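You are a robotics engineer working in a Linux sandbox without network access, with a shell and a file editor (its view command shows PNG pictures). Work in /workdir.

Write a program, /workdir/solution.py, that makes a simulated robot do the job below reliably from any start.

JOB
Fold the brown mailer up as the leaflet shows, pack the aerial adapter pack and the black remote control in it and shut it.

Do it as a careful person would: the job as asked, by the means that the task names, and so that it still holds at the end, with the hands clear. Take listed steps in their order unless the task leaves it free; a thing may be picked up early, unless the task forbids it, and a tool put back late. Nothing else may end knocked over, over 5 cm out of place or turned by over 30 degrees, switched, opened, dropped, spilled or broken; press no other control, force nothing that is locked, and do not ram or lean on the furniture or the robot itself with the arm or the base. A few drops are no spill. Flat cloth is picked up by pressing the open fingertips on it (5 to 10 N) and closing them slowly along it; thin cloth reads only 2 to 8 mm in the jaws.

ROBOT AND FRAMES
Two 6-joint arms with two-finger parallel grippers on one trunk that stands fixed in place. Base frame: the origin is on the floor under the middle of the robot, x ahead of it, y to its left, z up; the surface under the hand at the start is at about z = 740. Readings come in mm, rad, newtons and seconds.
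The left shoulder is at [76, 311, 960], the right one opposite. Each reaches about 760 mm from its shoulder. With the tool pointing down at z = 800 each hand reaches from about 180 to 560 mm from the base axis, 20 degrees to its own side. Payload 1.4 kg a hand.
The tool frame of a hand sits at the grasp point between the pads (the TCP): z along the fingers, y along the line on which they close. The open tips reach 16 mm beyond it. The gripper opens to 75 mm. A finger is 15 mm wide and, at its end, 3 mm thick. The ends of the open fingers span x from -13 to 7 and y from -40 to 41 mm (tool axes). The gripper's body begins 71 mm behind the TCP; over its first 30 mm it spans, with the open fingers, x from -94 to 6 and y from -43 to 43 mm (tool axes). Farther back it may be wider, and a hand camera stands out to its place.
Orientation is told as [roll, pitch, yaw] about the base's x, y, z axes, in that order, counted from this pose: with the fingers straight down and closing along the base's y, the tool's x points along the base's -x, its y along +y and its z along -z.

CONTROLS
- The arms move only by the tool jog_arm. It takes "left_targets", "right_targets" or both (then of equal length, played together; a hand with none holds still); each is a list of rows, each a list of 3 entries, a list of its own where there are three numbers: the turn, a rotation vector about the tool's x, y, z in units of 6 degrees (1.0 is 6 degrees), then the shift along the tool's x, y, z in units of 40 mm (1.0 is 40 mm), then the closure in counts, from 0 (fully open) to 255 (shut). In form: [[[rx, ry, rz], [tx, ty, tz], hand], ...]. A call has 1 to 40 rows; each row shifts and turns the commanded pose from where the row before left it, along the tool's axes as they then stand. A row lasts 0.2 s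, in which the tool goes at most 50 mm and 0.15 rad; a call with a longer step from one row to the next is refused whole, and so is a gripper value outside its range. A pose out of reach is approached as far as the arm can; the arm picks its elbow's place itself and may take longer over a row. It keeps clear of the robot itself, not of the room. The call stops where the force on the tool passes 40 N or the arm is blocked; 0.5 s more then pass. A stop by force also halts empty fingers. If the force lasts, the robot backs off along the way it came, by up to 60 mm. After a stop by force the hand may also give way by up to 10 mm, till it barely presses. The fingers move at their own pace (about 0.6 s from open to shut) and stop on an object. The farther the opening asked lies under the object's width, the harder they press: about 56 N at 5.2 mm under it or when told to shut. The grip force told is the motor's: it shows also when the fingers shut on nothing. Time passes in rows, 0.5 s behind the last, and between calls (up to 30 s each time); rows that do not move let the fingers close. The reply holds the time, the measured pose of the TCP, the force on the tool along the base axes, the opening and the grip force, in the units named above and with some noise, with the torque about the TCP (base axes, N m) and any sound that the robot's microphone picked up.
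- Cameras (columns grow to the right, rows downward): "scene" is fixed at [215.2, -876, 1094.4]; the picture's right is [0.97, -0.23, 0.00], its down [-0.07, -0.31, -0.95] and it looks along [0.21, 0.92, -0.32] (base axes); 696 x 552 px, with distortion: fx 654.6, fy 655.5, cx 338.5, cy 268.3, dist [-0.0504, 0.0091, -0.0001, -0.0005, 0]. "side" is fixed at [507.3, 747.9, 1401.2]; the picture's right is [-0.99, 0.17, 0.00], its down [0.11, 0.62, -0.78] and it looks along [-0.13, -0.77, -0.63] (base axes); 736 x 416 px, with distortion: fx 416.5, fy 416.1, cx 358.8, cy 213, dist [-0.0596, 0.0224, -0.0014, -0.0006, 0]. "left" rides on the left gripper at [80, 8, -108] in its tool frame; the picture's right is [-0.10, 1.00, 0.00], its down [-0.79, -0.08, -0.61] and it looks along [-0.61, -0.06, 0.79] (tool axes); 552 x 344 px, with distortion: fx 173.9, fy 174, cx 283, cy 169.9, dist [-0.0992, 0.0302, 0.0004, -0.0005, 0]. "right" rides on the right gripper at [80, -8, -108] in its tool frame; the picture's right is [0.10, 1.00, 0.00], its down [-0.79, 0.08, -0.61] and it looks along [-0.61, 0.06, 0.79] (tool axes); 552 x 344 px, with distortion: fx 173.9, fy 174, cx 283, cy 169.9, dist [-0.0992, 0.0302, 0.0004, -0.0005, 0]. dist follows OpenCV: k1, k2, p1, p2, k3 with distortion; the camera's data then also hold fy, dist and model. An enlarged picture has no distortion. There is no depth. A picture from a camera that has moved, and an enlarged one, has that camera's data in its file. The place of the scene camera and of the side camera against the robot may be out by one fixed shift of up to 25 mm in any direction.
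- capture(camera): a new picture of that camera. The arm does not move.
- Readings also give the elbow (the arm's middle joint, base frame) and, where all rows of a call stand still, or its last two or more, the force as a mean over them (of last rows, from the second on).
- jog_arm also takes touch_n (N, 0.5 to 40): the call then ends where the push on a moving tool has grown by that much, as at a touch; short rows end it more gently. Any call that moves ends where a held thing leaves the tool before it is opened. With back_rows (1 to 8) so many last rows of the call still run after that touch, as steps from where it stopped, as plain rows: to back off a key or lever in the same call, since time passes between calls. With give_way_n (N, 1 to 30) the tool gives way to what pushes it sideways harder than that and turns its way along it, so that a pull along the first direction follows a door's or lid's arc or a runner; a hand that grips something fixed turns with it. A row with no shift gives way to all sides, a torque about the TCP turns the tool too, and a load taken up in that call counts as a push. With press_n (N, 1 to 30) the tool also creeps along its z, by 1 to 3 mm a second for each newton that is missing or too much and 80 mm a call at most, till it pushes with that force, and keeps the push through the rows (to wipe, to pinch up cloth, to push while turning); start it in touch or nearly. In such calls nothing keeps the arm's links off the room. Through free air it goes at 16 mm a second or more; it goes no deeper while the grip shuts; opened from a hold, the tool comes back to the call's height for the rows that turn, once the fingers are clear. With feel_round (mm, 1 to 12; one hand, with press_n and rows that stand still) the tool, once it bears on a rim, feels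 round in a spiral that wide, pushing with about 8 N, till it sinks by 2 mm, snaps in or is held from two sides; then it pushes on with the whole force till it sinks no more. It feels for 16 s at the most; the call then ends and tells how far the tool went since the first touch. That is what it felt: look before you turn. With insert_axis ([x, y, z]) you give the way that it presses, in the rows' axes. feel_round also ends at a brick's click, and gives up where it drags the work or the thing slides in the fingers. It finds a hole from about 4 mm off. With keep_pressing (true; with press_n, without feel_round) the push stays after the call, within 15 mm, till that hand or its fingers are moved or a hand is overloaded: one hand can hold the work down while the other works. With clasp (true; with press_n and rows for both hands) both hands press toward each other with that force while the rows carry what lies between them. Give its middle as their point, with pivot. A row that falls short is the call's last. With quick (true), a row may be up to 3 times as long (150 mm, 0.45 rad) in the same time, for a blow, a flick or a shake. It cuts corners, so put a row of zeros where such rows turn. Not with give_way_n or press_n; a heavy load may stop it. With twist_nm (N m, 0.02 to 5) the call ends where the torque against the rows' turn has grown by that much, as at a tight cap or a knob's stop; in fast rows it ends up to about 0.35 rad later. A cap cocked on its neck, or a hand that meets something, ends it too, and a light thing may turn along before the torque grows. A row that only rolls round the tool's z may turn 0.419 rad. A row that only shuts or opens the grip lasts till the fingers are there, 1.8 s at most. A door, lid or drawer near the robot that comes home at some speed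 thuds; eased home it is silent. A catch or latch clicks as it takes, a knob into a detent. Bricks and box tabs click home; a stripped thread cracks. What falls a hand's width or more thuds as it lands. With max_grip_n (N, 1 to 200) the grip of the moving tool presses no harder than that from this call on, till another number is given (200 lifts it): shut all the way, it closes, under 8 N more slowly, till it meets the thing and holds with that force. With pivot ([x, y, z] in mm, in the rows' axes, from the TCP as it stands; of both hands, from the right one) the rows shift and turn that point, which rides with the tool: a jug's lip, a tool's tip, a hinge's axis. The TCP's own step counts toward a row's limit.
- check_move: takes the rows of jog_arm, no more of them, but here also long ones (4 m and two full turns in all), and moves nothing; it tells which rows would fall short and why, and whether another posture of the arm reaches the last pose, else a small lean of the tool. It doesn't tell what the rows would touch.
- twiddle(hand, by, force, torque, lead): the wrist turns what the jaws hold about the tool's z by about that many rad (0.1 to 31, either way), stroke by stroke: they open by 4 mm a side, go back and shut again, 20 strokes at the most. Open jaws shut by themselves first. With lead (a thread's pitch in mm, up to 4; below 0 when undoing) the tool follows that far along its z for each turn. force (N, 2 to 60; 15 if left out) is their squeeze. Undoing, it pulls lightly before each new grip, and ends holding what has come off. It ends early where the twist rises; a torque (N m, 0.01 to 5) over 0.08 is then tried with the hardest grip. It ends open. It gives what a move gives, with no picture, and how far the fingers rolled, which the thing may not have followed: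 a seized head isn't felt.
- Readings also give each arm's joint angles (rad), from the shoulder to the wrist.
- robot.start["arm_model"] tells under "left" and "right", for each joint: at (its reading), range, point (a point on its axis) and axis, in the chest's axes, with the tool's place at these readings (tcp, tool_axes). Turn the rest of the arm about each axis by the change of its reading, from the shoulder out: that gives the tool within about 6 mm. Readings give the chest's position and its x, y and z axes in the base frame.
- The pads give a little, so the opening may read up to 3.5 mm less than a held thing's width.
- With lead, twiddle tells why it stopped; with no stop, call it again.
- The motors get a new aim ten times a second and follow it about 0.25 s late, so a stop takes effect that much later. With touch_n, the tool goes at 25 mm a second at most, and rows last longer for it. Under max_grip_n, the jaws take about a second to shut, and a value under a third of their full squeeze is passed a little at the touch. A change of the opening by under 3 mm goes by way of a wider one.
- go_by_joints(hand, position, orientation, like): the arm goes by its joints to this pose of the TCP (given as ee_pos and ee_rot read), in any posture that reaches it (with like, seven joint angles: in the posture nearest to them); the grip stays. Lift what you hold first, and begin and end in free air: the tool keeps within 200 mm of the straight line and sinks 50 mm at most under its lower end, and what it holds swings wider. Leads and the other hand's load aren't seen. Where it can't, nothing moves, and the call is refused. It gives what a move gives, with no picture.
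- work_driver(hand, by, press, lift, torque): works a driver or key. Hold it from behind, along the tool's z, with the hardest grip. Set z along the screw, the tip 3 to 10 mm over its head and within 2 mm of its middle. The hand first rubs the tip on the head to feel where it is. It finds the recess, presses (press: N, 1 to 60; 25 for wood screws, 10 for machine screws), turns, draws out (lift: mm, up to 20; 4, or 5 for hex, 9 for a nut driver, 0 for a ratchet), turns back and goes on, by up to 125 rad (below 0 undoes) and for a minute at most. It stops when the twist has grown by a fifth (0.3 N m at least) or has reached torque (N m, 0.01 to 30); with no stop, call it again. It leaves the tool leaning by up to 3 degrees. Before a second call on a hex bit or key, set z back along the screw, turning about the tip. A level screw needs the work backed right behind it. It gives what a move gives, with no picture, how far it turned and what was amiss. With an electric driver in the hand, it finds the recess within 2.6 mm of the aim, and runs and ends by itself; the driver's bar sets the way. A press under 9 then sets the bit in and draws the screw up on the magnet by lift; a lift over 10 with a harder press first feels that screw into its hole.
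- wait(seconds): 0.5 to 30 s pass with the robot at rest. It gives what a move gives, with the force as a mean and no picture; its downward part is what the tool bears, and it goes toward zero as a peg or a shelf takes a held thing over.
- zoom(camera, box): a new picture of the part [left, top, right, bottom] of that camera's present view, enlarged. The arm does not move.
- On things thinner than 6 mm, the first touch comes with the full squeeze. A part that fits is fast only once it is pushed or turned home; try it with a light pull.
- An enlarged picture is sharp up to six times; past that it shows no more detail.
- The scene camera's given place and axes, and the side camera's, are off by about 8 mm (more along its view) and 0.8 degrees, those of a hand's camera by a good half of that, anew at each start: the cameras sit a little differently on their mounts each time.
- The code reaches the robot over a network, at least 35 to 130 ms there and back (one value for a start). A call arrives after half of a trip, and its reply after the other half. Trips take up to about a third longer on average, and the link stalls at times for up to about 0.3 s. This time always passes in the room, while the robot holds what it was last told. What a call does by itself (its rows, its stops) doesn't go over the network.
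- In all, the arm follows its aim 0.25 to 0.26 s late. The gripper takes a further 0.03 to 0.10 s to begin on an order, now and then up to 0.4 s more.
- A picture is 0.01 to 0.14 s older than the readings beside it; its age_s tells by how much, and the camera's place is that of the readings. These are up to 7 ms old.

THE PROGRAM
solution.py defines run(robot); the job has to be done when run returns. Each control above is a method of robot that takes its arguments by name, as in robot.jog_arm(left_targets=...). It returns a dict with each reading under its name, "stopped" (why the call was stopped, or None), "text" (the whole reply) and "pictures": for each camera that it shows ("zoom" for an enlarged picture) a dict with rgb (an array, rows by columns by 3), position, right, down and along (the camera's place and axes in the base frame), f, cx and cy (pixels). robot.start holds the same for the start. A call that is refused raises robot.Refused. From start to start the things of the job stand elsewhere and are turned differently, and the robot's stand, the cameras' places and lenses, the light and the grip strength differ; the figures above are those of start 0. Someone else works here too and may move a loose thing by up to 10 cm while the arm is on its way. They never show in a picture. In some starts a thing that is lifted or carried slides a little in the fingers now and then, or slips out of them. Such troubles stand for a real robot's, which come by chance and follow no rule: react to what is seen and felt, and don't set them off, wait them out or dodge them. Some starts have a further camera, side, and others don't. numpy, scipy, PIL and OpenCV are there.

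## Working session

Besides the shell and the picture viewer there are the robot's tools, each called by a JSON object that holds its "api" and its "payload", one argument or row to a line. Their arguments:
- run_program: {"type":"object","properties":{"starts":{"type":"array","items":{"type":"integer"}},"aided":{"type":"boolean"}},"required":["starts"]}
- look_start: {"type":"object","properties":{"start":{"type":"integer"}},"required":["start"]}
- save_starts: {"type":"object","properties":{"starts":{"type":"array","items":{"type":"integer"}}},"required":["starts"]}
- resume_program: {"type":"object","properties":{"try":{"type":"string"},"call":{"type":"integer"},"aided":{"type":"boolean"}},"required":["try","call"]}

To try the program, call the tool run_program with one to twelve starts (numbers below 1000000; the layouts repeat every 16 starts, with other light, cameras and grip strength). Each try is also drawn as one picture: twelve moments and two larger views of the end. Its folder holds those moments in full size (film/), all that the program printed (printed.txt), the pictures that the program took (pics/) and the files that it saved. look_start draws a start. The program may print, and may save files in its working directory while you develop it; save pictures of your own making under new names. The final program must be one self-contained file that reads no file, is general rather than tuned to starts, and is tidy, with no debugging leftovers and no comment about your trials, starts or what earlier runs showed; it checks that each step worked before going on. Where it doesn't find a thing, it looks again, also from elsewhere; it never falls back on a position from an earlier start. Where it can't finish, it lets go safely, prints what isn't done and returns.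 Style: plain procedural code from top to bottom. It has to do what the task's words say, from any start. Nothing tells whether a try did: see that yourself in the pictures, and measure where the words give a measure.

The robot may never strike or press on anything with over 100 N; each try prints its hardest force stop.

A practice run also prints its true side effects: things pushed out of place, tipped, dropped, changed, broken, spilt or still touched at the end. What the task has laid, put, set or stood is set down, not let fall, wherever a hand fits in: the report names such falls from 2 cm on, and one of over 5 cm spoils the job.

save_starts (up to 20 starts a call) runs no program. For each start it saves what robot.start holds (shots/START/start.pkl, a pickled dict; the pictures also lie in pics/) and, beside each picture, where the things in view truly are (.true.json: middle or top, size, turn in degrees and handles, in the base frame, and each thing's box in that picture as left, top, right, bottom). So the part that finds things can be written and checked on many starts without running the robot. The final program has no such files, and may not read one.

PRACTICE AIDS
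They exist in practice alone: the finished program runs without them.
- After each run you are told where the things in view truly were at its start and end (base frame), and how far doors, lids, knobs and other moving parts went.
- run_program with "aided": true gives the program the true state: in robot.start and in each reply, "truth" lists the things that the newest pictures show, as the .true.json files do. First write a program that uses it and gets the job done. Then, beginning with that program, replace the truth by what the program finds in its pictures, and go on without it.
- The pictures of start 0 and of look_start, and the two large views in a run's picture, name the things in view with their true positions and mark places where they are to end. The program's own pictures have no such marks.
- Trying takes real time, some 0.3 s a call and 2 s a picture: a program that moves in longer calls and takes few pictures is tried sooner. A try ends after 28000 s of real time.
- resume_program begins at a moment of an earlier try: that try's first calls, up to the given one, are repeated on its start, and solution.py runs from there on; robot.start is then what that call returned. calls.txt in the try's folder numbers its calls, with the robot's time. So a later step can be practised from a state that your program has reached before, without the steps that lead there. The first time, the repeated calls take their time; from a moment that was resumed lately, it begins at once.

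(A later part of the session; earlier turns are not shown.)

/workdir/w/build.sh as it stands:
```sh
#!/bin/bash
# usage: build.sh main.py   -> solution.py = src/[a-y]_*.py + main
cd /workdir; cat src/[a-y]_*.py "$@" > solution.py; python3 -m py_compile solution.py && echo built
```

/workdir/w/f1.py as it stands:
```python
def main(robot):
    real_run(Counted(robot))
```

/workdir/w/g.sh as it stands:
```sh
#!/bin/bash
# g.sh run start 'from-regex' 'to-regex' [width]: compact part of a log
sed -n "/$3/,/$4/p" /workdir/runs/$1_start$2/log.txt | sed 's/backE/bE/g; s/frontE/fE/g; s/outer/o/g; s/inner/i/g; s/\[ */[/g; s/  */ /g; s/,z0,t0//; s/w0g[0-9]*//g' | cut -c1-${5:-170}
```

{"api": "run_program", "payload": {
  "starts": [104,96],
  "aided": true
}}

```text
start 104: the program ran to its end; ended at 106 s after 75 calls; force stops 0; side effects: kit box is still touched; kit box lid is still touched; picture: runs/093_start104/film.png
truly, at the start (base frame, mm): brown mailer middle [386.0, -33.0, 741.0], turned 15.0 degrees; aerial adapter pack middle [444.0, -325.0, 750.0], turned -4.0 degrees; brown mailer inside top [385.0, -30.0, 743.0], turned 15.0 degrees; black remote control middle [373.0, 340.0, 749.0], turned -91.0 degrees; brown mailer lid middle [340.0, 135.0, 741.0], turned to -0.0 degrees (shut 90.0, open 0.0); brown mailer back wall middle [363.0, 52.0, 741.0], turned to -0.0 degrees (shut 90.0, open 0.0); brown mailer left lid wing middle [238.0, 107.0, 741.0], turned to 0.0 degrees (shut 90.0, open 0.0); brown mailer left back ear middle [252.0, 20.0, 741.0], turned to 0.0 degrees (shut 90.0, open 0.0); brown mailer tuck flap middle [318.0, 215.0, 741.0], turned to -0.0 degrees (shut 90.0, open 0.0); brown mailer right lid wing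 middle [441.0, 163.0, 741.0], turned to 0.0 degrees (shut 90.0, open 0.0); brown mailer right back ear middle [474.0, 81.0, 741.0], turned to 0.0 degrees (shut 90.0, open 0.0); brown mailer left outer wall middle [265.0, -66.0, 741.0], turned to -0.0 degrees (shut 90.0, open 0.0); brown mailer left wall top middle [232.0, -76.0, 741.0], turned to 0.0 degrees (shut 90.0, open 0.0); brown mailer left inner wall middle [199.0, -85.0, 741.0], turned to 0.0 degrees (shut 90.0, open 0.0); brown mailer left front ear middle [298.0, -147.0, 741.0], turned to -0.0 degrees (shut 90.0, open 0.0); brown mailer right outer wall middle [506.0, 0.0, 741.0], turned to -0.0 degrees (shut 90.0, open 0.0)
truly, at the end (base frame, mm): brown mailer middle [403.0, -88.0, 741.0], turned -3.0 degrees; aerial adapter pack middle [400.0, -426.0, 750.0], turned 0.0 degrees; brown mailer inside top [404.0, -84.0, 743.0], turned -3.0 degrees; black remote control middle [403.0, 422.0, 749.0], turned -89.0 degrees; brown mailer lid middle [411.0, 74.0, 788.0], turned to 23.0 degrees (shut 90.0, open 0.0); brown mailer front wall middle [399.0, -176.0, 742.0], turned to 0.2 degrees (shut 90.0, open 0.0); brown mailer tuck flap middle [414.0, 141.0, 837.0], turned to 0.8 degrees (shut 90.0, open 0.0); brown mailer back wall middle [407.0, -1.0, 749.0], turned to 12.9 degrees (shut 90.0, open 0.0); brown mailer right lid wing middle [516.0, 69.0, 788.0], turned to 0.1 degrees (shut 90.0, open 0.0); brown mailer left lid wing middle [306.0, 79.0, 788.0], turned to 1.1 degrees (shut 90.0, open 0.0); brown mailer left front ear middle [285.0, -170.0, 742.0], turned to 0.0 degrees (shut 90.0, open 0.0); brown mailer left outer wall middle [279.0, -83.0, 742.0], turned to 0.0 degrees (shut 90.0, open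 0.0); brown mailer right front ear middle [514.0, -180.0, 742.0], turned to 0.2 degrees (shut 90.0, open 0.0); brown mailer right back ear middle [522.0, -8.0, 748.0], turned to 0.1 degrees (shut 90.0, open 0.0); brown mailer right outer wall middle [528.0, -94.0, 742.0], turned to 0.0 degrees (shut 90.0, open 0.0); brown mailer left back ear middle [293.0, 3.0, 748.0], turned to 0.2 degrees (shut 90.0, open 0.0)
truly, parts that move: brown mailer lid turns from 90 (shut) to 0 (open) degrees: -0 at the start, -0 to 32.9 on the way, 23 at the end; brown mailer back wall turns from 90 (shut) to 0 (open) degrees: -0 at the start, -0 to 12.9 on the way, 12.9 at the end; brown mailer left lid wing turns from 90 (shut) to 0 (open) degrees: 0 at the start, 0 to 7.1 on the way, 1.1 at the end; brown mailer left back ear turns from 90 (shut) to 0 (open) degrees: 0 at the start, 0 to 0.2 on the way, 0.2 at the end; brown mailer tuck flap turns from 90 (shut) to 0 (open) degrees: -0 at the start, -0 to 1.8 on the way, 0.8 at the end; brown mailer right lid wing turns from 90 (shut) to 0 (open) degrees: 0 at the start, 0 to 0.1 on the way, 0.1 at the end; brown mailer right back ear turns from 90 (shut) to 0 (open) degrees: 0 at the start, 0 to 0.1 on the way, 0.1 at the end; brown mailer left outer wall turns from 90 (shut) to 0 (open) degrees: -0 at the start, -0 to 0.1 on the way, 0 at the end

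start 96: the program ran to its end; ended at 114 s after 76 calls; force stops 0; side effects: kit box is still touched; kit box lid is still touched; picture: runs/093_start96/film.png
truly, at the start (base frame, mm): brown mailer middle [388.0, 44.0, 741.0], turned 121.0 degrees; aerial adapter pack middle [436.0, -421.0, 750.0], turned 39.0 degrees; brown mailer inside top [385.0, 42.0, 743.0], turned 121.0 degrees; black remote control middle [423.0, 341.0, 749.0], turned -9.0 degrees; brown mailer left lid wing middle [292.0, -136.0, 741.0], turned to 0.0 degrees (shut 90.0, open 0.0); brown mailer left back ear middle [373.0, -99.0, 741.0], turned to 0.0 degrees (shut 90.0, open 0.0); brown mailer lid middle [238.0, -45.0, 741.0], turned to -0.0 degrees (shut 90.0, open 0.0); brown mailer back wall middle [313.0, -1.0, 741.0], turned to -0.0 degrees (shut 90.0, open 0.0); brown mailer left outer wall middle [452.0, -63.0, 741.0], turned to -0.0 degrees (shut 90.0, open 0.0); brown mailer tuck flap middle [167.0, -88.0, 741.0], turned to -0.0 degrees (shut 90.0, open 0.0); brown mailer left wall top middle [470.0, -93.0, 741.0], turned to 0.0 degrees (shut 90.0, open 0.0); brown mailer left inner wall middle [488.0, -123.0, 741.0], turned to 0.0 degrees (shut 90.0, open 0.0); brown mailer right lid wing middle [184.0, 45.0, 741.0], turned to 0.0 degrees (shut 90.0, open 0.0); brown mailer right back ear middle [255.0, 98.0, 741.0], turned to 0.0 degrees (shut 90.0, open 0.0); brown mailer left front ear middle [522.0, -10.0, 741.0], turned to -0.0 degrees (shut 90.0, open 0.0); brown mailer front wall middle [464.0, 89.0, 741.0], turned to 0.0 degrees (shut 90.0, open 0.0)
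truly, at the end (base frame, mm): brown mailer middle [373.0, 82.0, 741.0], turned 180.0 degrees; aerial adapter pack middle [403.0, -423.0, 750.0], turned 0.0 degrees; brown mailer inside top [373.0, 78.0, 743.0], turned 180.0 degrees; black remote control middle [400.0, 425.0, 749.0], turned -89.0 degrees; brown mailer lid middle [372.0, -81.0, 787.0], turned to 22.8 degrees (shut 90.0, open 0.0); brown mailer front wall middle [374.0, 170.0, 742.0], turned to 0.1 degrees (shut 90.0, open 0.0); brown mailer tuck flap middle [372.0, -148.0, 836.0], turned to 0.8 degrees (shut 90.0, open 0.0); brown mailer back wall middle [373.0, -5.0, 748.0], turned to 12.6 degrees (shut 90.0, open 0.0); brown mailer right lid wing middle [267.0, -80.0, 788.0], turned to 1.0 degrees (shut 90.0, open 0.0); brown mailer left lid wing middle [477.0, -82.0, 787.0], turned to 0.1 degrees (shut 90.0, open 0.0); brown mailer right front ear middle [259.0, 169.0, 742.0], turned to 0.0 degrees (shut 90.0, open 0.0); brown mailer right outer wall middle [248.0, 83.0, 742.0], turned to 0.0 degrees (shut 90.0, open 0.0); brown mailer left front ear middle [489.0, 168.0, 742.0], turned to 0.4 degrees (shut 90.0, open 0.0); brown mailer right back ear middle [258.0, -3.0, 748.0], turned to 0.3 degrees (shut 90.0, open 0.0); brown mailer left back ear middle [488.0, -4.0, 748.0], turned to 0.3 degrees (shut 90.0, open 0.0); brown mailer left outer wall middle [498.0, 81.0, 742.0], turned to 0.1 degrees (shut 90.0, open 0.0)
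truly, parts that move: brown mailer left lid wing turns from 90 (shut) to 0 (open) degrees: 0 at the start, 0 to 0.1 on the way, 0.1 at the end; brown mailer left back ear turns from 90 (shut) to 0 (open) degrees: 0 at the start, 0 to 0.3 on the way, 0.3 at the end; brown mailer lid turns from 90 (shut) to 0 (open) degrees: -0 at the start, -0 to 32.1 on the way, 22.8 at the end; brown mailer back wall turns from 90 (shut) to 0 (open) degrees: -0 at the start, -0 to 13.3 on the way, 12.6 at the end; brown mailer left outer wall turns from 90 (shut) to 0 (open) degrees: -0 at the start, -0 to 0.2 on the way, 0.1 at the end; brown mailer tuck flap turns from 90 (shut) to 0 (open) degrees: -0 at the start, -0 to 2.1 on the way, 0.8 at the end; brown mailer left wall top turns from 90 (shut) to 0 (open) degrees: 0 at the start, 0 to 0 on the way, 0 at the end; brown mailer left inner wall turns from 90 (shut) to 0 (open) degrees: 0 at the start, 0 to 0 on the way, 0 at the end
```

```bash
cd /workdir && for s in 104 96; do w/g.sh 093 $s '^held' 'EXC' 130; done
```

```text
held t=96 L[1 306 11]F[-1 0 0] R[-18 -29 -2]F[0 -1 24] off-1,-0,-1 lid=9
u272 back=-0 lid=9 tuck=0 L[-1 272 9]F[2 2 -2]w0 R[-18 -29 -2]F[1 0 24]w0 off-1,-1,-1,t0
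u250 back=1 lid=13 tuck=0 L[1 253 20]F[-1 0 0]w0 R[-18 -29 -2]F[0 1 24]w0 off-1,-1,-1,t0
u237 back=2 lid=15 tuck=1 L[1 240 25]F[-2 -1 1]w0 R[-18 -29 -2]F[1 0 24]w0 off-1,-1,-1,t0
u224 back=3 lid=17 tuck=1 L[1 226 27]F[0 0 0]w0 R[-18 -29 -2]F[0 1 23]w0 off-1,-1,-1,t0
u212 back=4 lid=18 tuck=1 L[0 215 31]F[0 1 -1]w0 R[-19 -29 -2]F[0 0 24]w0 off-1,-1,-1,t0
u203 back=5 lid=21 tuck=2 L[1 207 44]F[1 2 -2]w0 R[-19 -29 -2]F[0 0 24]w0 off-1,-1,-1,t0
u195 back=8 lid=22 tuck=1 L[1 198 53]F[-2 1 1]w0 R[-18 -29 -2]F[0 1 23]w0 off-1,-1,-1,t0
u186 back=11 lid=24 tuck=1 L[1 190 62]F[3 2 -3]w0 R[-19 -29 -2]F[1 0 23]w0 off-1,-1,-1,t0
u169 back=12 lid=25 tuck=1 L[3 174 54]F[0 1 -1]w0 R[-19 -29 -2]F[0 1 23]w0 off-1,-1,-1,t0
u152 back=13 lid=26 tuck=1 L[5 158 46]F[0 3 0]w0 R[-19 -29 -2]F[0 1 23]w0 off-1,-1,-1,t0
u144 back=13 lid=23 tuck=1 L[3 150 38]F[0 1 -2]w0 R[-19 -29 -2]F[-1 2 24]w0 off-1,-1,-1,t0
EXC RuntimeError('end') ['run:step(); stage(step.__name__)', 'fold_back:fold_back_wall(folder, holder, found["back"])', "fold_back
held t=103 L[18 -29 -3]F[-1 0 20] R[-1 306 12]F[1 0 0] off0,-2,1 lid=8
u272 back=-0 lid=8 tuck=0 L[18 -29 -3]F[-2 0 19]w0 R[1 273 9]F[-1 0 -1]w0 off-1,-2,1,t0
u250 back=1 lid=13 tuck=1 L[18 -29 -3]F[-2 2 18]w0 R[-1 251 19]F[-1 2 -1]w0 off-1,-2,1,t0
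u237 back=2 lid=15 tuck=1 L[18 -29 -3]F[-2 1 20]w0 R[-1 239 25]F[-1 2 -2]w0 off-1,-2,1,t0
u224 back=3 lid=16 tuck=1 L[18 -30 -3]F[-1 1 20]w0 R[1 226 27]F[1 -1 0]w0 off-1,-2,1,t0
u212 back=5 lid=18 tuck=1 L[18 -29 -3]F[-2 1 20]w0 R[1 214 32]F[1 0 1]w0 off-1,-2,1,t0
u203 back=5 lid=21 tuck=2 L[18 -29 -3]F[-2 0 21]w0 R[0 205 46]F[2 2 0]w0 off-1,-2,1,t0
u195 back=8 lid=22 tuck=1 L[18 -29 -3]F[-2 0 21]w0 R[0 197 54]F[-1 2 -1]w0 off-1,-2,1,t0
u186 back=12 lid=23 tuck=1 L[18 -29 -3]F[-2 0 21]w0 R[0 189 62]F[-1 1 -3]w0 off-1,-2,1,t0
u169 back=13 lid=25 tuck=1 L[18 -29 -3]F[-2 1 20]w0 R[-4 173 58]F[-1 2 -2]w0 off-1,-2,1,t0
u152 back=13 lid=26 tuck=1 L[18 -29 -3]F[-1 1 21]w0 R[-3 156 46]F[-1 4 0]w0 off-1,-2,1,t0
u144 back=13 lid=23 tuck=1 L[18 -29 -3]F[-2 1 20]w0 R[-1 149 37]F[-1 1 -3]w0 off-1,-2,1,t0
EXC RuntimeError('end') ['run:step(); stage(step.__name__)', 'fold_back:fold_back_wall(folder, holder, found["back"])', "fold_back
```

```bash
cd /workdir && w/build.sh w/dev.py w/f1.py
```

```text
built
```

{"api": "run_program", "payload": {
  "starts": [32,33,34,35,36,37,38,39,40,41,42,43],
  "aided": true
}}

```text
start 32: the program ran to its end; ended at 633 s after 265 calls; force stops 0; side effects: none; picture: runs/094_start32/film.png
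truly, at the start (base frame, mm): brown mailer middle [388.0, 44.0, 741.0], turned 121.0 degrees; aerial adapter pack middle [436.0, -421.0, 750.0], turned 39.0 degrees; brown mailer inside top [385.0, 42.0, 743.0], turned 121.0 degrees; black remote control middle [423.0, 341.0, 749.0], turned -9.0 degrees; brown mailer right outer wall middle [324.0, 151.0, 741.0], turned to -0.0 degrees (shut 90.0, open 0.0); brown mailer right wall top middle [306.0, 181.0, 741.0], turned to 0.0 degrees (shut 90.0, open 0.0); brown mailer right back ear middle [255.0, 98.0, 741.0], turned to 0.0 degrees (shut 90.0, open 0.0); brown mailer right inner wall middle [289.0, 211.0, 741.0], turned to 0.0 degrees (shut 90.0, open 0.0); brown mailer right front ear middle [404.0, 187.0, 741.0], turned to -0.0 degrees (shut 90.0, open 0.0); brown mailer back wall middle [313.0, -1.0, 741.0], turned to -0.0 degrees (shut 90.0, open 0.0); brown mailer right lid wing middle [184.0, 45.0, 741.0], turned to 0.0 degrees (shut 90.0, open 0.0); brown mailer front wall middle [464.0, 89.0, 741.0], turned to 0.0 degrees (shut 90.0, open 0.0); brown mailer lid middle [238.0, -45.0, 741.0], turned to -0.0 degrees (shut 90.0, open 0.0); brown mailer left back ear middle [373.0, -99.0, 741.0], turned to 0.0 degrees (shut 90.0, open 0.0); brown mailer left outer wall middle [452.0, -63.0, 741.0], turned to -0.0 degrees (shut 90.0, open 0.0); brown mailer left front ear middle [522.0, -10.0, 741.0], turned to -0.0 degrees (shut 90.0, open 0.0)
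truly, at the end (base frame, mm): brown mailer middle [447.0, 36.0, 741.0], turned -84.0 degrees; aerial adapter pack middle [450.0, 8.0, 753.0], turned 8.0 degrees; brown mailer inside top [451.0, 37.0, 743.0], turned -84.0 degrees; black remote control middle [450.0, 72.0, 752.0], turned -86.0 degrees; brown mailer left wall top middle [437.0, 126.0, 805.0], turned to 90.3 degrees (shut 90.0, open 0.0); brown mailer left front ear middle [405.0, 123.0, 772.0], turned to 89.5 degrees (shut 90.0, open 0.0); brown mailer left outer wall middle [437.0, 129.0, 773.0], turned to 89.6 degrees (shut 90.0, open 0.0); brown mailer left inner wall middle [438.0, 122.0, 773.0], turned to 89.1 degrees (shut 90.0, open 0.0); brown mailer left lid wing middle [441.0, 113.0, 780.0], turned to 103.3 degrees (shut 90.0, open 0.0); brown mailer left back ear middle [469.0, 129.0, 772.0], turned to 89.5 degrees (shut 90.0, open 0.0); brown mailer right wall top middle [456.0, -53.0, 805.0], turned to 89.7 degrees (shut 90.0, open 0.0); brown mailer right front ear middle [424.0, -57.0, 772.0], turned to 89.5 degrees (shut 90.0, open 0.0); brown mailer lid middle [448.0, 36.0, 802.0], turned to 92.4 degrees (shut 90.0, open 0.0); brown mailer right outer wall middle [457.0, -57.0, 773.0], turned to 89.6 degrees (shut 90.0, open 0.0); brown mailer right inner wall middle [456.0, -50.0, 774.0], turned to 89.6 degrees (shut 90.0, open 0.0); brown mailer right lid wing middle [457.0, -40.0, 780.0], turned to 103.1 degrees (shut 90.0, open 0.0)
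truly, parts that move: brown mailer right outer wall turns from 90 (shut) to 0 (open) degrees: -0 at the start, -0 to 89.9 on the way, 89.6 at the end; brown mailer right wall top turns from 90 (shut) to 0 (open) degrees: 0 at the start, 0 to 93.8 on the way, 89.7 at the end; brown mailer right back ear turns from 90 (shut) to 0 (open) degrees: 0 at the start, -72.2 to 172 on the way, 89.5 at the end; brown mailer right inner wall turns from 90 (shut) to 0 (open) degrees: 0 at the start, 0 to 108.9 on the way, 89.6 at the end; brown mailer right front ear turns from 90 (shut) to 0 (open) degrees: -0 at the start, -28.3 to 172 on the way, 89.5 at the end; brown mailer back wall turns from 90 (shut) to 0 (open) degrees: -0 at the start, -0 to 159.4 on the way, 90 at the end; brown mailer right lid wing turns from 90 (shut) to 0 (open) degrees: 0 at the start, 0 to 172 on the way, 103.1 at the end; brown mailer front wall turns from 90 (shut) to 0 (open) degrees: 0 at the start, -0.1 to 149.3 on the way, 88.6 at the end
The mailer is folded, packed and shut.

start 33: the program ran to its end; ended at 611 s after 270 calls; force stops 0; side effects: none; picture: runs/094_start33/film.png
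truly, at the start (base frame, mm): brown mailer middle [410.0, -27.0, 741.0], turned -64.0 degrees; aerial adapter pack middle [354.0, -286.0, 750.0], turned -69.0 degrees; brown mailer inside top [413.0, -25.0, 743.0], turned -64.0 degrees; black remote control middle [441.0, 231.0, 749.0], turned 148.0 degrees; brown mailer left inner wall middle [326.0, 149.0, 741.0], turned to 0.0 degrees (shut 90.0, open 0.0); brown mailer left wall top middle [341.0, 118.0, 741.0], turned to 0.0 degrees (shut 90.0, open 0.0); brown mailer right front ear middle [381.0, -168.0, 741.0], turned to -0.0 degrees (shut 90.0, open 0.0); brown mailer left outer wall middle [356.0, 86.0, 741.0], turned to -0.0 degrees (shut 90.0, open 0.0); brown mailer left back ear middle [438.0, 115.0, 741.0], turned to 0.0 degrees (shut 90.0, open 0.0); brown mailer front wall middle [330.0, -64.0, 741.0], turned to 0.0 degrees (shut 90.0, open 0.0); brown mailer right outer wall middle [463.0, -139.0, 741.0], turned to -0.0 degrees (shut 90.0, open 0.0); brown mailer right wall top middle [478.0, -171.0, 741.0], turned to 0.0 degrees (shut 90.0, open 0.0); brown mailer left front ear middle [282.0, 40.0, 741.0], turned to -0.0 degrees (shut 90.0, open 0.0); brown mailer right inner wall middle [493.0, -202.0, 741.0], turned to 0.0 degrees (shut 90.0, open 0.0); brown mailer left lid wing middle [522.0, 144.0, 741.0], turned to 0.0 degrees (shut 90.0, open 0.0); brown mailer back wall middle [489.0, 11.0, 741.0], turned to -0.0 degrees (shut 90.0, open 0.0)
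truly, at the end (base frame, mm): brown mailer middle [443.0, 40.0, 741.0], turned -85.0 degrees; aerial adapter pack middle [447.0, 12.0, 753.0], turned 6.0 degrees; brown mailer inside top [447.0, 41.0, 743.0], turned -85.0 degrees; black remote control middle [441.0, 76.0, 752.0], turned 94.0 degrees; brown mailer left wall top middle [435.0, 130.0, 805.0], turned to 90.0 degrees (shut 90.0, open 0.0); brown mailer left front ear middle [403.0, 127.0, 772.0], turned to 89.5 degrees (shut 90.0, open 0.0); brown mailer left outer wall middle [435.0, 134.0, 773.0], turned to 89.6 degrees (shut 90.0, open 0.0); brown mailer left inner wall middle [435.0, 127.0, 774.0], turned to 89.4 degrees (shut 90.0, open 0.0); brown mailer left lid wing middle [437.0, 117.0, 780.0], turned to 103.3 degrees (shut 90.0, open 0.0); brown mailer left back ear middle [465.0, 133.0, 771.0], turned to 89.5 degrees (shut 90.0, open 0.0); brown mailer right wall top middle [450.0, -49.0, 805.0], turned to 89.9 degrees (shut 90.0, open 0.0); brown mailer lid middle [443.0, 40.0, 802.0], turned to 91.2 degrees (shut 90.0, open 0.0); brown mailer right outer wall middle [451.0, -53.0, 773.0], turned to 89.6 degrees (shut 90.0, open 0.0); brown mailer right inner wall middle [450.0, -46.0, 774.0], turned to 89.5 degrees (shut 90.0, open 0.0); brown mailer right lid wing middle [450.0, -36.0, 780.0], turned to 103.1 degrees (shut 90.0, open 0.0); brown mailer front wall middle [386.0, 36.0, 773.0], turned to 88.7 degrees (shut 90.0, open 0.0)
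truly, parts that move: brown mailer left inner wall turns from 90 (shut) to 0 (open) degrees: 0 at the start, 0 to 110.8 on the way, 89.4 at the end; brown mailer left wall top turns from 90 (shut) to 0 (open) degrees: 0 at the start, 0 to 91.4 on the way, 90 at the end; brown mailer right front ear turns from 90 (shut) to 0 (open) degrees: -0 at the start, -30.8 to 172 on the way, 89.5 at the end; brown mailer left outer wall turns from 90 (shut) to 0 (open) degrees: -0 at the start, -0 to 90 on the way, 89.6 at the end; brown mailer left back ear turns from 90 (shut) to 0 (open) degrees: 0 at the start, -71.4 to 172 on the way, 89.5 at the end; brown mailer front wall turns from 90 (shut) to 0 (open) degrees: 0 at the start, 0 to 150.1 on the way, 88.7 at the end; brown mailer right outer wall turns from 90 (shut) to 0 (open) degrees: -0 at the start, -0 to 90.1 on the way, 89.6 at the end; brown mailer right wall top turns from 90 (shut) to 0 (open) degrees: 0 at the start, 0 to 90.8 on the way, 89.9 at the end
The mailer is folded, packed and shut.

start 34: the program ran to its end; ended at 633 s after 282 calls; force stops 0; side effects: none; picture: runs/094_start34/film.png
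truly, at the start (base frame, mm): brown mailer middle [319.0, 28.0, 741.0], turned -71.0 degrees; aerial adapter pack middle [335.0, -336.0, 750.0], turned -42.0 degrees; brown mailer inside top [323.0, 29.0, 743.0], turned -71.0 degrees; black remote control middle [403.0, 321.0, 749.0], turned -102.0 degrees; brown mailer right front ear middle [276.0, -109.0, 741.0], turned to -0.0 degrees (shut 90.0, open 0.0); brown mailer right outer wall middle [361.0, -90.0, 741.0], turned to -0.0 degrees (shut 90.0, open 0.0); brown mailer front wall middle [237.0, -1.0, 741.0], turned to 0.0 degrees (shut 90.0, open 0.0); brown mailer right wall top middle [372.0, -123.0, 741.0], turned to 0.0 degrees (shut 90.0, open 0.0); brown mailer right inner wall middle [384.0, -155.0, 741.0], turned to 0.0 degrees (shut 90.0, open 0.0); brown mailer right back ear middle [439.0, -52.0, 741.0], turned to 0.0 degrees (shut 90.0, open 0.0); brown mailer back wall middle [403.0, 57.0, 741.0], turned to -0.0 degrees (shut 90.0, open 0.0); brown mailer left front ear middle [200.0, 108.0, 741.0], turned to -0.0 degrees (shut 90.0, open 0.0); brown mailer left outer wall middle [278.0, 146.0, 741.0], turned to -0.0 degrees (shut 90.0, open 0.0); brown mailer right lid wing middle [519.0, -14.0, 741.0], turned to 0.0 degrees (shut 90.0, open 0.0); brown mailer left inner wall middle [255.0, 211.0, 741.0], turned to 0.0 degrees (shut 90.0, open 0.0); brown mailer left wall top middle [267.0, 179.0, 741.0], turned to 0.0 degrees (shut 90.0, open 0.0)
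truly, at the end (base frame, mm): brown mailer middle [442.0, 29.0, 741.0], turned -85.0 degrees; black remote control middle [444.0, 64.0, 752.0], turned -86.0 degrees; brown mailer left wall top middle [435.0, 119.0, 805.0], turned to 89.1 degrees (shut 90.0, open 0.0); brown mailer left front ear middle [402.0, 116.0, 772.0], turned to 89.5 degrees (shut 90.0, open 0.0); brown mailer left outer wall middle [434.0, 123.0, 773.0], turned to 89.6 degrees (shut 90.0, open 0.0); brown mailer left inner wall middle [435.0, 116.0, 774.0], turned to 90.3 degrees (shut 90.0, open 0.0); brown mailer left lid wing middle [437.0, 106.0, 780.0], turned to 103.3 degrees (shut 90.0, open 0.0); brown mailer left back ear middle [466.0, 122.0, 771.0], turned to 89.5 degrees (shut 90.0, open 0.0); brown mailer right wall top middle [450.0, -60.0, 804.0], turned to 91.1 degrees (shut 90.0, open 0.0); brown mailer right front ear middle [418.0, -63.0, 772.0], turned to 89.5 degrees (shut 90.0, open 0.0); brown mailer right outer wall middle [451.0, -64.0, 773.0], turned to 89.6 degrees (shut 90.0, open 0.0); brown mailer lid middle [444.0, 30.0, 802.0], turned to 92.0 degrees (shut 90.0, open 0.0); brown mailer right inner wall middle [450.0, -57.0, 773.0], turned to 88.3 degrees (shut 90.0, open 0.0); brown mailer right lid wing middle [451.0, -47.0, 780.0], turned to 103.1 degrees (shut 90.0, open 0.0); brown mailer front wall middle [385.0, 24.0, 773.0], turned to 88.4 degrees (shut 90.0, open 0.0); brown mailer tuck flap middle [389.0, 25.0, 772.0], turned to 87.5 degrees (shut 90.0, open 0.0)
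truly, parts that move: brown mailer right front ear turns from 90 (shut) to 0 (open) degrees: -0 at the start, -32.8 to 172 on the way, 89.5 at the end; brown mailer right outer wall turns from 90 (shut) to 0 (open) degrees: -0 at the start, -0 to 90.5 on the way, 89.6 at the end; brown mailer front wall turns from 90 (shut) to 0 (open) degrees: 0 at the start, 0 to 150.6 on the way, 88.4 at the end; brown mailer right wall top turns from 90 (shut) to 0 (open) degrees: 0 at the start, 0 to 91.7 on the way, 91.1 at the end; brown mailer right inner wall turns from 90 (shut) to 0 (open) degrees: 0 at the start, 0 to 106 on the way, 88.3 at the end; brown mailer right back ear turns from 90 (shut) to 0 (open) degrees: 0 at the start, -75.2 to 172 on the way, 89.5 at the end; brown mailer back wall turns from 90 (shut) to 0 (open) degrees: -0 at the start, -0.1 to 160.3 on the way, 90.4 at the end; brown mailer left front ear turns from 90 (shut) to 0 (open) degrees: -0 at the start, -32.8 to 172 on the way, 89.5 at the end
The mailer is folded, packed and shut.

start 35: the program ran to its end; ended at 623 s after 274 calls; force stops 1, the hardest at 42 N; side effects: none; picture: runs/094_start35/film.png
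truly, at the start (base frame, mm): brown mailer middle [461.0, -92.0, 741.0], turned 106.0 degrees; aerial adapter pack middle [422.0, -440.0, 750.0], turned -89.0 degrees; brown mailer inside top [458.0, -93.0, 743.0], turned 106.0 degrees; black remote control middle [381.0, 302.0, 749.0], turned -77.0 degrees; brown mailer right inner wall middle [408.0, 95.0, 741.0], turned to 0.0 degrees (shut 90.0, open 0.0); brown mailer right wall top middle [417.0, 62.0, 741.0], turned to 0.0 degrees (shut 90.0, open 0.0); brown mailer right back ear middle [346.0, -5.0, 741.0], turned to 0.0 degrees (shut 90.0, open 0.0); brown mailer lid middle [294.0, -140.0, 741.0], turned to -0.0 degrees (shut 90.0, open 0.0); brown mailer right outer wall middle [427.0, 28.0, 741.0], turned to -0.0 degrees (shut 90.0, open 0.0); brown mailer tuck flap middle [214.0, -163.0, 741.0], turned to -0.0 degrees (shut 90.0, open 0.0); brown mailer right lid wing middle [264.0, -39.0, 741.0], turned to 0.0 degrees (shut 90.0, open 0.0); brown mailer back wall middle [377.0, -116.0, 741.0], turned to -0.0 degrees (shut 90.0, open 0.0); brown mailer left lid wing middle [322.0, -241.0, 741.0], turned to 0.0 degrees (shut 90.0, open 0.0); brown mailer left back ear middle [410.0, -226.0, 741.0], turned to 0.0 degrees (shut 90.0, open 0.0); brown mailer right front ear middle [513.0, 43.0, 741.0], turned to -0.0 degrees (shut 90.0, open 0.0); brown mailer left outer wall middle [496.0, -212.0, 741.0], turned to -0.0 degrees (shut 90.0, open 0.0)
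truly, at the end (base frame, mm): brown mailer middle [450.0, 44.0, 741.0], turned -84.0 degrees; aerial adapter pack middle [458.0, 16.0, 753.0], turned 9.0 degrees; brown mailer inside top [454.0, 44.0, 743.0], turned -84.0 degrees; black remote control middle [448.0, 76.0, 752.0], turned -84.0 degrees; brown mailer left wall top middle [440.0, 134.0, 804.0], turned to 91.1 degrees (shut 90.0, open 0.0); brown mailer left front ear middle [408.0, 130.0, 772.0], turned to 89.5 degrees (shut 90.0, open 0.0); brown mailer left outer wall middle [440.0, 137.0, 773.0], turned to 89.6 degrees (shut 90.0, open 0.0); brown mailer left inner wall middle [441.0, 130.0, 773.0], turned to 88.3 degrees (shut 90.0, open 0.0); brown mailer left lid wing middle [444.0, 120.0, 780.0], turned to 103.3 degrees (shut 90.0, open 0.0); brown mailer left back ear middle [471.0, 137.0, 771.0], turned to 89.5 degrees (shut 90.0, open 0.0); brown mailer right wall top middle [460.0, -46.0, 805.0], turned to 88.4 degrees (shut 90.0, open 0.0); brown mailer right front ear middle [428.0, -49.0, 772.0], turned to 89.5 degrees (shut 90.0, open 0.0); brown mailer lid middle [451.0, 44.0, 802.0], turned to 91.9 degrees (shut 90.0, open 0.0); brown mailer right outer wall middle [461.0, -49.0, 773.0], turned to 89.6 degrees (shut 90.0, open 0.0); brown mailer right inner wall middle [460.0, -42.0, 774.0], turned to 91.0 degrees (shut 90.0, open 0.0); brown mailer right lid wing middle [461.0, -32.0, 780.0], turned to 103.1 degrees (shut 90.0, open 0.0)
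truly, parts that move: brown mailer right inner wall turns from 90 (shut) to 0 (open) degrees: 0 at the start, -0.1 to 110.6 on the way, 91 at the end; brown mailer right wall top turns from 90 (shut) to 0 (open) degrees: 0 at the start, 0 to 89.7 on the way, 88.4 at the end; brown mailer right back ear turns from 90 (shut) to 0 (open) degrees: 0 at the start, -76.9 to 172 on the way, 89.5 at the end; brown mailer lid turns from 90 (shut) to 0 (open) degrees: -0 at the start, -24.8 to 92 on the way, 91.9 at the end; brown mailer right outer wall turns from 90 (shut) to 0 (open) degrees: -0 at the start, -0 to 90.3 on the way, 89.6 at the end; brown mailer tuck flap turns from 90 (shut) to 0 (open) degrees: -0 at the start, -0 to 115.2 on the way, 87.6 at the end; brown mailer right lid wing turns from 90 (shut) to 0 (open) degrees: 0 at the start, -0.2 to 172 on the way, 103.1 at the end; brown mailer back wall turns from 90 (shut) to 0 (open) degrees: -0 at the start, -0 to 160.8 on the way, 90.4 at the end
The mailer is folded, packed and shut.

start 36: the program ran to its end; ended at 626 s after 281 calls; force stops 0; side effects: none; picture: runs/094_start36/film.png
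truly, at the start (base frame, mm): brown mailer middle [427.0, 4.0, 741.0], turned -137.0 degrees; aerial adapter pack middle [338.0, -267.0, 750.0], turned -152.0 degrees; brown mailer inside top [430.0, 1.0, 743.0], turned -137.0 degrees; black remote control middle [282.0, 410.0, 749.0], turned -28.0 degrees; brown mailer right wall top middle [311.0, -106.0, 741.0], turned to 0.0 degrees (shut 90.0, open 0.0); brown mailer right outer wall middle [336.0, -82.0, 741.0], turned to -0.0 degrees (shut 90.0, open 0.0); brown mailer right inner wall middle [286.0, -129.0, 741.0], turned to 0.0 degrees (shut 90.0, open 0.0); brown mailer right front ear middle [284.0, -12.0, 741.0], turned to -0.0 degrees (shut 90.0, open 0.0); brown mailer right back ear middle [403.0, -138.0, 741.0], turned to 0.0 degrees (shut 90.0, open 0.0); brown mailer front wall middle [367.0, 68.0, 741.0], turned to 0.0 degrees (shut 90.0, open 0.0); brown mailer back wall middle [488.0, -60.0, 741.0], turned to -0.0 degrees (shut 90.0, open 0.0); brown mailer right lid wing middle [471.0, -196.0, 741.0], turned to 0.0 degrees (shut 90.0, open 0.0); brown mailer left front ear middle [452.0, 146.0, 741.0], turned to -0.0 degrees (shut 90.0, open 0.0); brown mailer lid middle [547.0, -123.0, 741.0], turned to -0.0 degrees (shut 90.0, open 0.0); brown mailer left outer wall middle [518.0, 89.0, 741.0], turned to -0.0 degrees (shut 90.0, open 0.0); brown mailer left wall top middle [544.0, 113.0, 741.0], turned to 0.0 degrees (shut 90.0, open 0.0)
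truly, at the end (base frame, mm): brown mailer middle [442.0, 34.0, 741.0], turned -86.0 degrees; aerial adapter pack middle [451.0, 5.0, 753.0], turned -175.0 degrees; brown mailer inside top [446.0, 34.0, 743.0], turned -86.0 degrees; black remote control middle [444.0, 68.0, 752.0], turned -87.0 degrees; brown mailer left wall top middle [435.0, 124.0, 805.0], turned to 89.9 degrees (shut 90.0, open 0.0); brown mailer left front ear middle [403.0, 121.0, 772.0], turned to 89.5 degrees (shut 90.0, open 0.0); brown mailer left outer wall middle [434.0, 127.0, 773.0], turned to 89.6 degrees (shut 90.0, open 0.0); brown mailer left inner wall middle [435.0, 120.0, 774.0], turned to 89.4 degrees (shut 90.0, open 0.0); brown mailer left lid wing middle [437.0, 111.0, 780.0], turned to 103.3 degrees (shut 90.0, open 0.0); brown mailer left back ear middle [466.0, 126.0, 771.0], turned to 89.5 degrees (shut 90.0, open 0.0); brown mailer right wall top middle [449.0, -56.0, 805.0], turned to 89.7 degrees (shut 90.0, open 0.0); brown mailer right front ear middle [417.0, -58.0, 772.0], turned to 89.5 degrees (shut 90.0, open 0.0); brown mailer right outer wall middle [449.0, -59.0, 773.0], turned to 89.6 degrees (shut 90.0, open 0.0); brown mailer right inner wall middle [448.0, -52.0, 774.0], turned to 89.7 degrees (shut 90.0, open 0.0); brown mailer lid middle [443.0, 34.0, 802.0], turned to 91.8 degrees (shut 90.0, open 0.0); brown mailer right lid wing middle [449.0, -42.0, 780.0], turned to 103.2 degrees (shut 90.0, open 0.0)
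truly, parts that move: brown mailer right wall top turns from 90 (shut) to 0 (open) degrees: 0 at the start, 0 to 90.4 on the way, 89.7 at the end; brown mailer right outer wall turns from 90 (shut) to 0 (open) degrees: -0 at the start, -0 to 90 on the way, 89.6 at the end; brown mailer right inner wall turns from 90 (shut) to 0 (open) degrees: 0 at the start, 0 to 110.7 on the way, 89.7 at the end; brown mailer right front ear turns from 90 (shut) to 0 (open) degrees: -0 at the start, -30.5 to 172 on the way, 89.5 at the end; brown mailer right back ear turns from 90 (shut) to 0 (open) degrees: 0 at the start, -71.2 to 172 on the way, 89.5 at the end; brown mailer front wall turns from 90 (shut) to 0 (open) degrees: 0 at the start, 0 to 150 on the way, 88.8 at the end; brown mailer back wall turns from 90 (shut) to 0 (open) degrees: -0 at the start, -0.1 to 159.1 on the way, 90.6 at the end; brown mailer right lid wing turns from 90 (shut) to 0 (open) degrees: 0 at the start, 0 to 172 on the way, 103.2 at the end
The mailer is folded, packed and shut.

start 37: the program ran to its end; ended at 604 s after 262 calls; force stops 0; side effects: none; picture: runs/094_start37/film.png
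truly, at the start (base frame, mm): brown mailer middle [462.0, -77.0, 741.0], turned 151.0 degrees; aerial adapter pack middle [400.0, -526.0, 750.0], turned 163.0 degrees; brown mailer inside top [460.0, -81.0, 743.0], turned 151.0 degrees; black remote control middle [489.0, 159.0, 749.0], turned 107.0 degrees; brown mailer lid middle [377.0, -229.0, 741.0], turned to -0.0 degrees (shut 90.0, open 0.0); brown mailer right lid wing middle [285.0, -178.0, 741.0], turned to 0.0 degrees (shut 90.0, open 0.0); brown mailer tuck flap middle [336.0, -301.0, 741.0], turned to -0.0 degrees (shut 90.0, open 0.0); brown mailer back wall middle [419.0, -154.0, 741.0], turned to -0.0 degrees (shut 90.0, open 0.0); brown mailer right back ear middle [320.0, -96.0, 741.0], turned to 0.0 degrees (shut 90.0, open 0.0); brown mailer left lid wing middle [468.0, -281.0, 741.0], turned to 0.0 degrees (shut 90.0, open 0.0); brown mailer left back ear middle [520.0, -209.0, 741.0], turned to 0.0 degrees (shut 90.0, open 0.0); brown mailer right outer wall middle [353.0, -16.0, 741.0], turned to -0.0 degrees (shut 90.0, open 0.0); brown mailer right wall top middle [323.0, 1.0, 741.0], turned to 0.0 degrees (shut 90.0, open 0.0); brown mailer right inner wall middle [293.0, 18.0, 741.0], turned to 0.0 degrees (shut 90.0, open 0.0); brown mailer left outer wall middle [571.0, -139.0, 741.0], turned to -0.0 degrees (shut 90.0, open 0.0); brown mailer front wall middle [505.0, -1.0, 741.0], turned to 0.0 degrees (shut 90.0, open 0.0)
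truly, at the end (base frame, mm): brown mailer middle [439.0, 47.0, 741.0], turned -84.0 degrees; aerial adapter pack middle [444.0, 21.0, 753.0], turned -173.0 degrees; brown mailer inside top [443.0, 47.0, 743.0], turned -84.0 degrees; black remote control middle [443.0, 81.0, 752.0], turned 94.0 degrees; brown mailer left wall top middle [430.0, 136.0, 805.0], turned to 90.0 degrees (shut 90.0, open 0.0); brown mailer left front ear middle [398.0, 133.0, 772.0], turned to 89.5 degrees (shut 90.0, open 0.0); brown mailer left outer wall middle [430.0, 140.0, 773.0], turned to 89.6 degrees (shut 90.0, open 0.0); brown mailer left inner wall middle [431.0, 132.0, 774.0], turned to 89.3 degrees (shut 90.0, open 0.0); brown mailer left lid wing middle [433.0, 123.0, 780.0], turned to 103.3 degrees (shut 90.0, open 0.0); brown mailer left back ear middle [461.0, 139.0, 771.0], turned to 89.5 degrees (shut 90.0, open 0.0); brown mailer right wall top middle [449.0, -43.0, 805.0], turned to 88.6 degrees (shut 90.0, open 0.0); brown mailer lid middle [440.0, 47.0, 802.0], turned to 91.4 degrees (shut 90.0, open 0.0); brown mailer right front ear middle [417.0, -46.0, 772.0], turned to 89.5 degrees (shut 90.0, open 0.0); brown mailer right outer wall middle [449.0, -47.0, 773.0], turned to 89.6 degrees (shut 90.0, open 0.0); brown mailer front wall middle [382.0, 41.0, 773.0], turned to 88.3 degrees (shut 90.0, open 0.0); brown mailer tuck flap middle [386.0, 41.0, 772.0], turned to 88.2 degrees (shut 90.0, open 0.0)
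truly, parts that move: brown mailer lid turns from 90 (shut) to 0 (open) degrees: -0 at the start, -24.2 to 91.4 on the way, 91.4 at the end; brown mailer right lid wing turns from 90 (shut) to 0 (open) degrees: 0 at the start, 0 to 172 on the way, 103.1 at the end; brown mailer tuck flap turns from 90 (shut) to 0 (open) degrees: -0 at the start, -0 to 115.2 on the way, 88.2 at the end; brown mailer back wall turns from 90 (shut) to 0 (open) degrees: -0 at the start, -0 to 160.3 on the way, 91.1 at the end; brown mailer right back ear turns from 90 (shut) to 0 (open) degrees: 0 at the start, -75.3 to 172 on the way, 89.5 at the end; brown mailer left lid wing turns from 90 (shut) to 0 (open) degrees: 0 at the start, 0 to 172.1 on the way, 103.3 at the end; brown mailer left back ear turns from 90 (shut) to 0 (open) degrees: 0 at the start, -75.3 to 172 on the way, 89.5 at the end; brown mailer right outer wall turns from 90 (shut) to 0 (open) degrees: -0 at the start, -0 to 90.3 on the way, 89.6 at the end
The mailer is folded, packed and shut.

start 38: the program ran to its end; ended at 631 s after 276 calls; force stops 0; side effects: none; picture: runs/094_start38/film.png
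truly, at the start (base frame, mm): brown mailer middle [345.0, -54.0, 741.0], turned -180.0 degrees; aerial adapter pack middle [312.0, -479.0, 750.0], turned 7.0 degrees; brown mailer inside top [345.0, -58.0, 743.0], turned -180.0 degrees; black remote control middle [257.0, 230.0, 749.0], turned -63.0 degrees; brown mailer right front ear middle [230.0, 32.0, 741.0], turned to -0.0 degrees (shut 90.0, open 0.0); brown mailer front wall middle [344.0, 34.0, 741.0], turned to 0.0 degrees (shut 90.0, open 0.0); brown mailer right outer wall middle [220.0, -55.0, 741.0], turned to -0.0 degrees (shut 90.0, open 0.0); brown mailer right wall top middle [185.0, -55.0, 741.0], turned to -0.0 degrees (shut 90.0, open 0.0); brown mailer right inner wall middle [151.0, -55.0, 741.0], turned to -0.0 degrees (shut 90.0, open 0.0); brown mailer lid middle [346.0, -228.0, 741.0], turned to -0.0 degrees (shut 90.0, open 0.0); brown mailer right lid wing middle [241.0, -229.0, 741.0], turned to 0.0 degrees (shut 90.0, open 0.0); brown mailer tuck flap middle [347.0, -311.0, 741.0], turned to -0.0 degrees (shut 90.0, open 0.0); brown mailer back wall middle [346.0, -142.0, 741.0], turned to -0.0 degrees (shut 90.0, open 0.0); brown mailer right back ear middle [231.0, -141.0, 741.0], turned to 0.0 degrees (shut 90.0, open 0.0); brown mailer left front ear middle [459.0, 33.0, 741.0], turned to -0.0 degrees (shut 90.0, open 0.0); brown mailer left lid wing middle [451.0, -228.0, 741.0], turned to 0.0 degrees (shut 90.0, open 0.0)
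truly, at the end (base frame, mm): brown mailer middle [446.0, 34.0, 741.0], turned -85.0 degrees; aerial adapter pack middle [451.0, 5.0, 753.0], turned 7.0 degrees; brown mailer inside top [450.0, 34.0, 743.0], turned -85.0 degrees; black remote control middle [445.0, 68.0, 752.0], turned -85.0 degrees; brown mailer left wall top middle [438.0, 124.0, 805.0], turned to 89.8 degrees (shut 90.0, open 0.0); brown mailer left front ear middle [406.0, 121.0, 772.0], turned to 89.5 degrees (shut 90.0, open 0.0); brown mailer left outer wall middle [437.0, 127.0, 773.0], turned to 89.6 degrees (shut 90.0, open 0.0); brown mailer left inner wall middle [438.0, 120.0, 774.0], turned to 89.6 degrees (shut 90.0, open 0.0); brown mailer left lid wing middle [440.0, 110.0, 780.0], turned to 103.2 degrees (shut 90.0, open 0.0); brown mailer left back ear middle [468.0, 127.0, 771.0], turned to 89.5 degrees (shut 90.0, open 0.0); brown mailer right wall top middle [455.0, -56.0, 805.0], turned to 88.7 degrees (shut 90.0, open 0.0); brown mailer right front ear middle [423.0, -59.0, 772.0], turned to 89.5 degrees (shut 90.0, open 0.0); brown mailer right outer wall middle [455.0, -59.0, 773.0], turned to 89.6 degrees (shut 90.0, open 0.0); brown mailer lid middle [447.0, 34.0, 802.0], turned to 91.2 degrees (shut 90.0, open 0.0); brown mailer right inner wall middle [455.0, -52.0, 774.0], turned to 90.7 degrees (shut 90.0, open 0.0); brown mailer right lid wing middle [455.0, -42.0, 780.0], turned to 103.1 degrees (shut 90.0, open 0.0)
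truly, parts that move: brown mailer right front ear turns from 90 (shut) to 0 (open) degrees: -0 at the start, -38.6 to 172 on the way, 89.5 at the end; brown mailer front wall turns from 90 (shut) to 0 (open) degrees: 0 at the start, -0.2 to 152.4 on the way, 88.3 at the end; brown mailer right outer wall turns from 90 (shut) to 0 (open) degrees: -0 at the start, -0 to 90.5 on the way, 89.6 at the end; brown mailer right wall top turns from 90 (shut) to 0 (open) degrees: -0 at the start, -0.1 to 90 on the way, 88.7 at the end; brown mailer right inner wall turns from 90 (shut) to 0 (open) degrees: -0 at the start, -0.1 to 111.1 on the way, 90.7 at the end; brown mailer lid turns from 90 (shut) to 0 (open) degrees: -0 at the start, -24.1 to 91.3 on the way, 91.2 at the end; brown mailer right lid wing turns from 90 (shut) to 0 (open) degrees: 0 at the start, 0 to 172 on the way, 103.1 at the end; brown mailer tuck flap turns from 90 (shut) to 0 (open) degrees: -0 at the start, -0 to 115.2 on the way, 88.3 at the end
The mailer is folded, packed and shut.

start 39: the program ran to its end; ended at 676 s after 310 calls; force stops 0; side effects: none; picture: runs/094_start39/film.png
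truly, at the start (base frame, mm): brown mailer middle [383.0, 13.0, 741.0], turned -144.0 degrees; aerial adapter pack middle [301.0, -244.0, 750.0], turned -54.0 degrees; brown mailer inside top [386.0, 10.0, 743.0], turned -144.0 degrees; black remote control middle [293.0, 221.0, 749.0], turned -148.0 degrees; brown mailer right back ear middle [340.0, -124.0, 741.0], turned to 0.0 degrees (shut 90.0, open 0.0); brown mailer right outer wall middle [281.0, -59.0, 741.0], turned to -0.0 degrees (shut 90.0, open 0.0); brown mailer right wall top middle [253.0, -80.0, 741.0], turned to 0.0 degrees (shut 90.0, open 0.0); brown mailer left front ear middle [426.0, 151.0, 741.0], turned to -0.0 degrees (shut 90.0, open 0.0); brown mailer right inner wall middle [225.0, -99.0, 741.0], turned to 0.0 degrees (shut 90.0, open 0.0); brown mailer front wall middle [332.0, 85.0, 741.0], turned to 0.0 degrees (shut 90.0, open 0.0); brown mailer right lid wing middle [399.0, -190.0, 741.0], turned to 0.0 degrees (shut 90.0, open 0.0); brown mailer back wall middle [434.0, -58.0, 741.0], turned to -0.0 degrees (shut 90.0, open 0.0); brown mailer right front ear middle [239.0, 17.0, 741.0], turned to -0.0 degrees (shut 90.0, open 0.0); brown mailer left outer wall middle [485.0, 86.0, 741.0], turned to -0.0 degrees (shut 90.0, open 0.0); brown mailer left wall top middle [513.0, 106.0, 741.0], turned to 0.0 degrees (shut 90.0, open 0.0); brown mailer lid middle [485.0, -129.0, 741.0], turned to -0.0 degrees (shut 90.0, open 0.0)
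truly, at the end (base frame, mm): brown mailer middle [449.0, 46.0, 741.0], turned -80.0 degrees; aerial adapter pack middle [453.0, 20.0, 753.0], turned 12.0 degrees; brown mailer inside top [453.0, 47.0, 743.0], turned -80.0 degrees; black remote control middle [449.0, 80.0, 752.0], turned -83.0 degrees; brown mailer left wall top middle [434.0, 135.0, 805.0], turned to 88.5 degrees (shut 90.0, open 0.0); brown mailer left outer wall middle [433.0, 138.0, 773.0], turned to 89.6 degrees (shut 90.0, open 0.0); brown mailer left front ear middle [402.0, 129.0, 772.0], turned to 89.5 degrees (shut 90.0, open 0.0); brown mailer left inner wall middle [434.0, 131.0, 774.0], turned to 90.8 degrees (shut 90.0, open 0.0); brown mailer left lid wing middle [438.0, 122.0, 780.0], turned to 103.3 degrees (shut 90.0, open 0.0); brown mailer left back ear middle [465.0, 141.0, 772.0], turned to 89.5 degrees (shut 90.0, open 0.0); brown mailer lid middle [451.0, 47.0, 802.0], turned to 92.7 degrees (shut 90.0, open 0.0); brown mailer right wall top middle [465.0, -43.0, 805.0], turned to 88.8 degrees (shut 90.0, open 0.0); brown mailer right front ear middle [434.0, -48.0, 772.0], turned to 89.5 degrees (shut 90.0, open 0.0); brown mailer front wall middle [393.0, 36.0, 773.0], turned to 88.7 degrees (shut 90.0, open 0.0); brown mailer tuck flap middle [397.0, 37.0, 772.0], turned to 86.7 degrees (shut 90.0, open 0.0); brown mailer right outer wall middle [466.0, -46.0, 773.0], turned to 89.6 degrees (shut 90.0, open 0.0)
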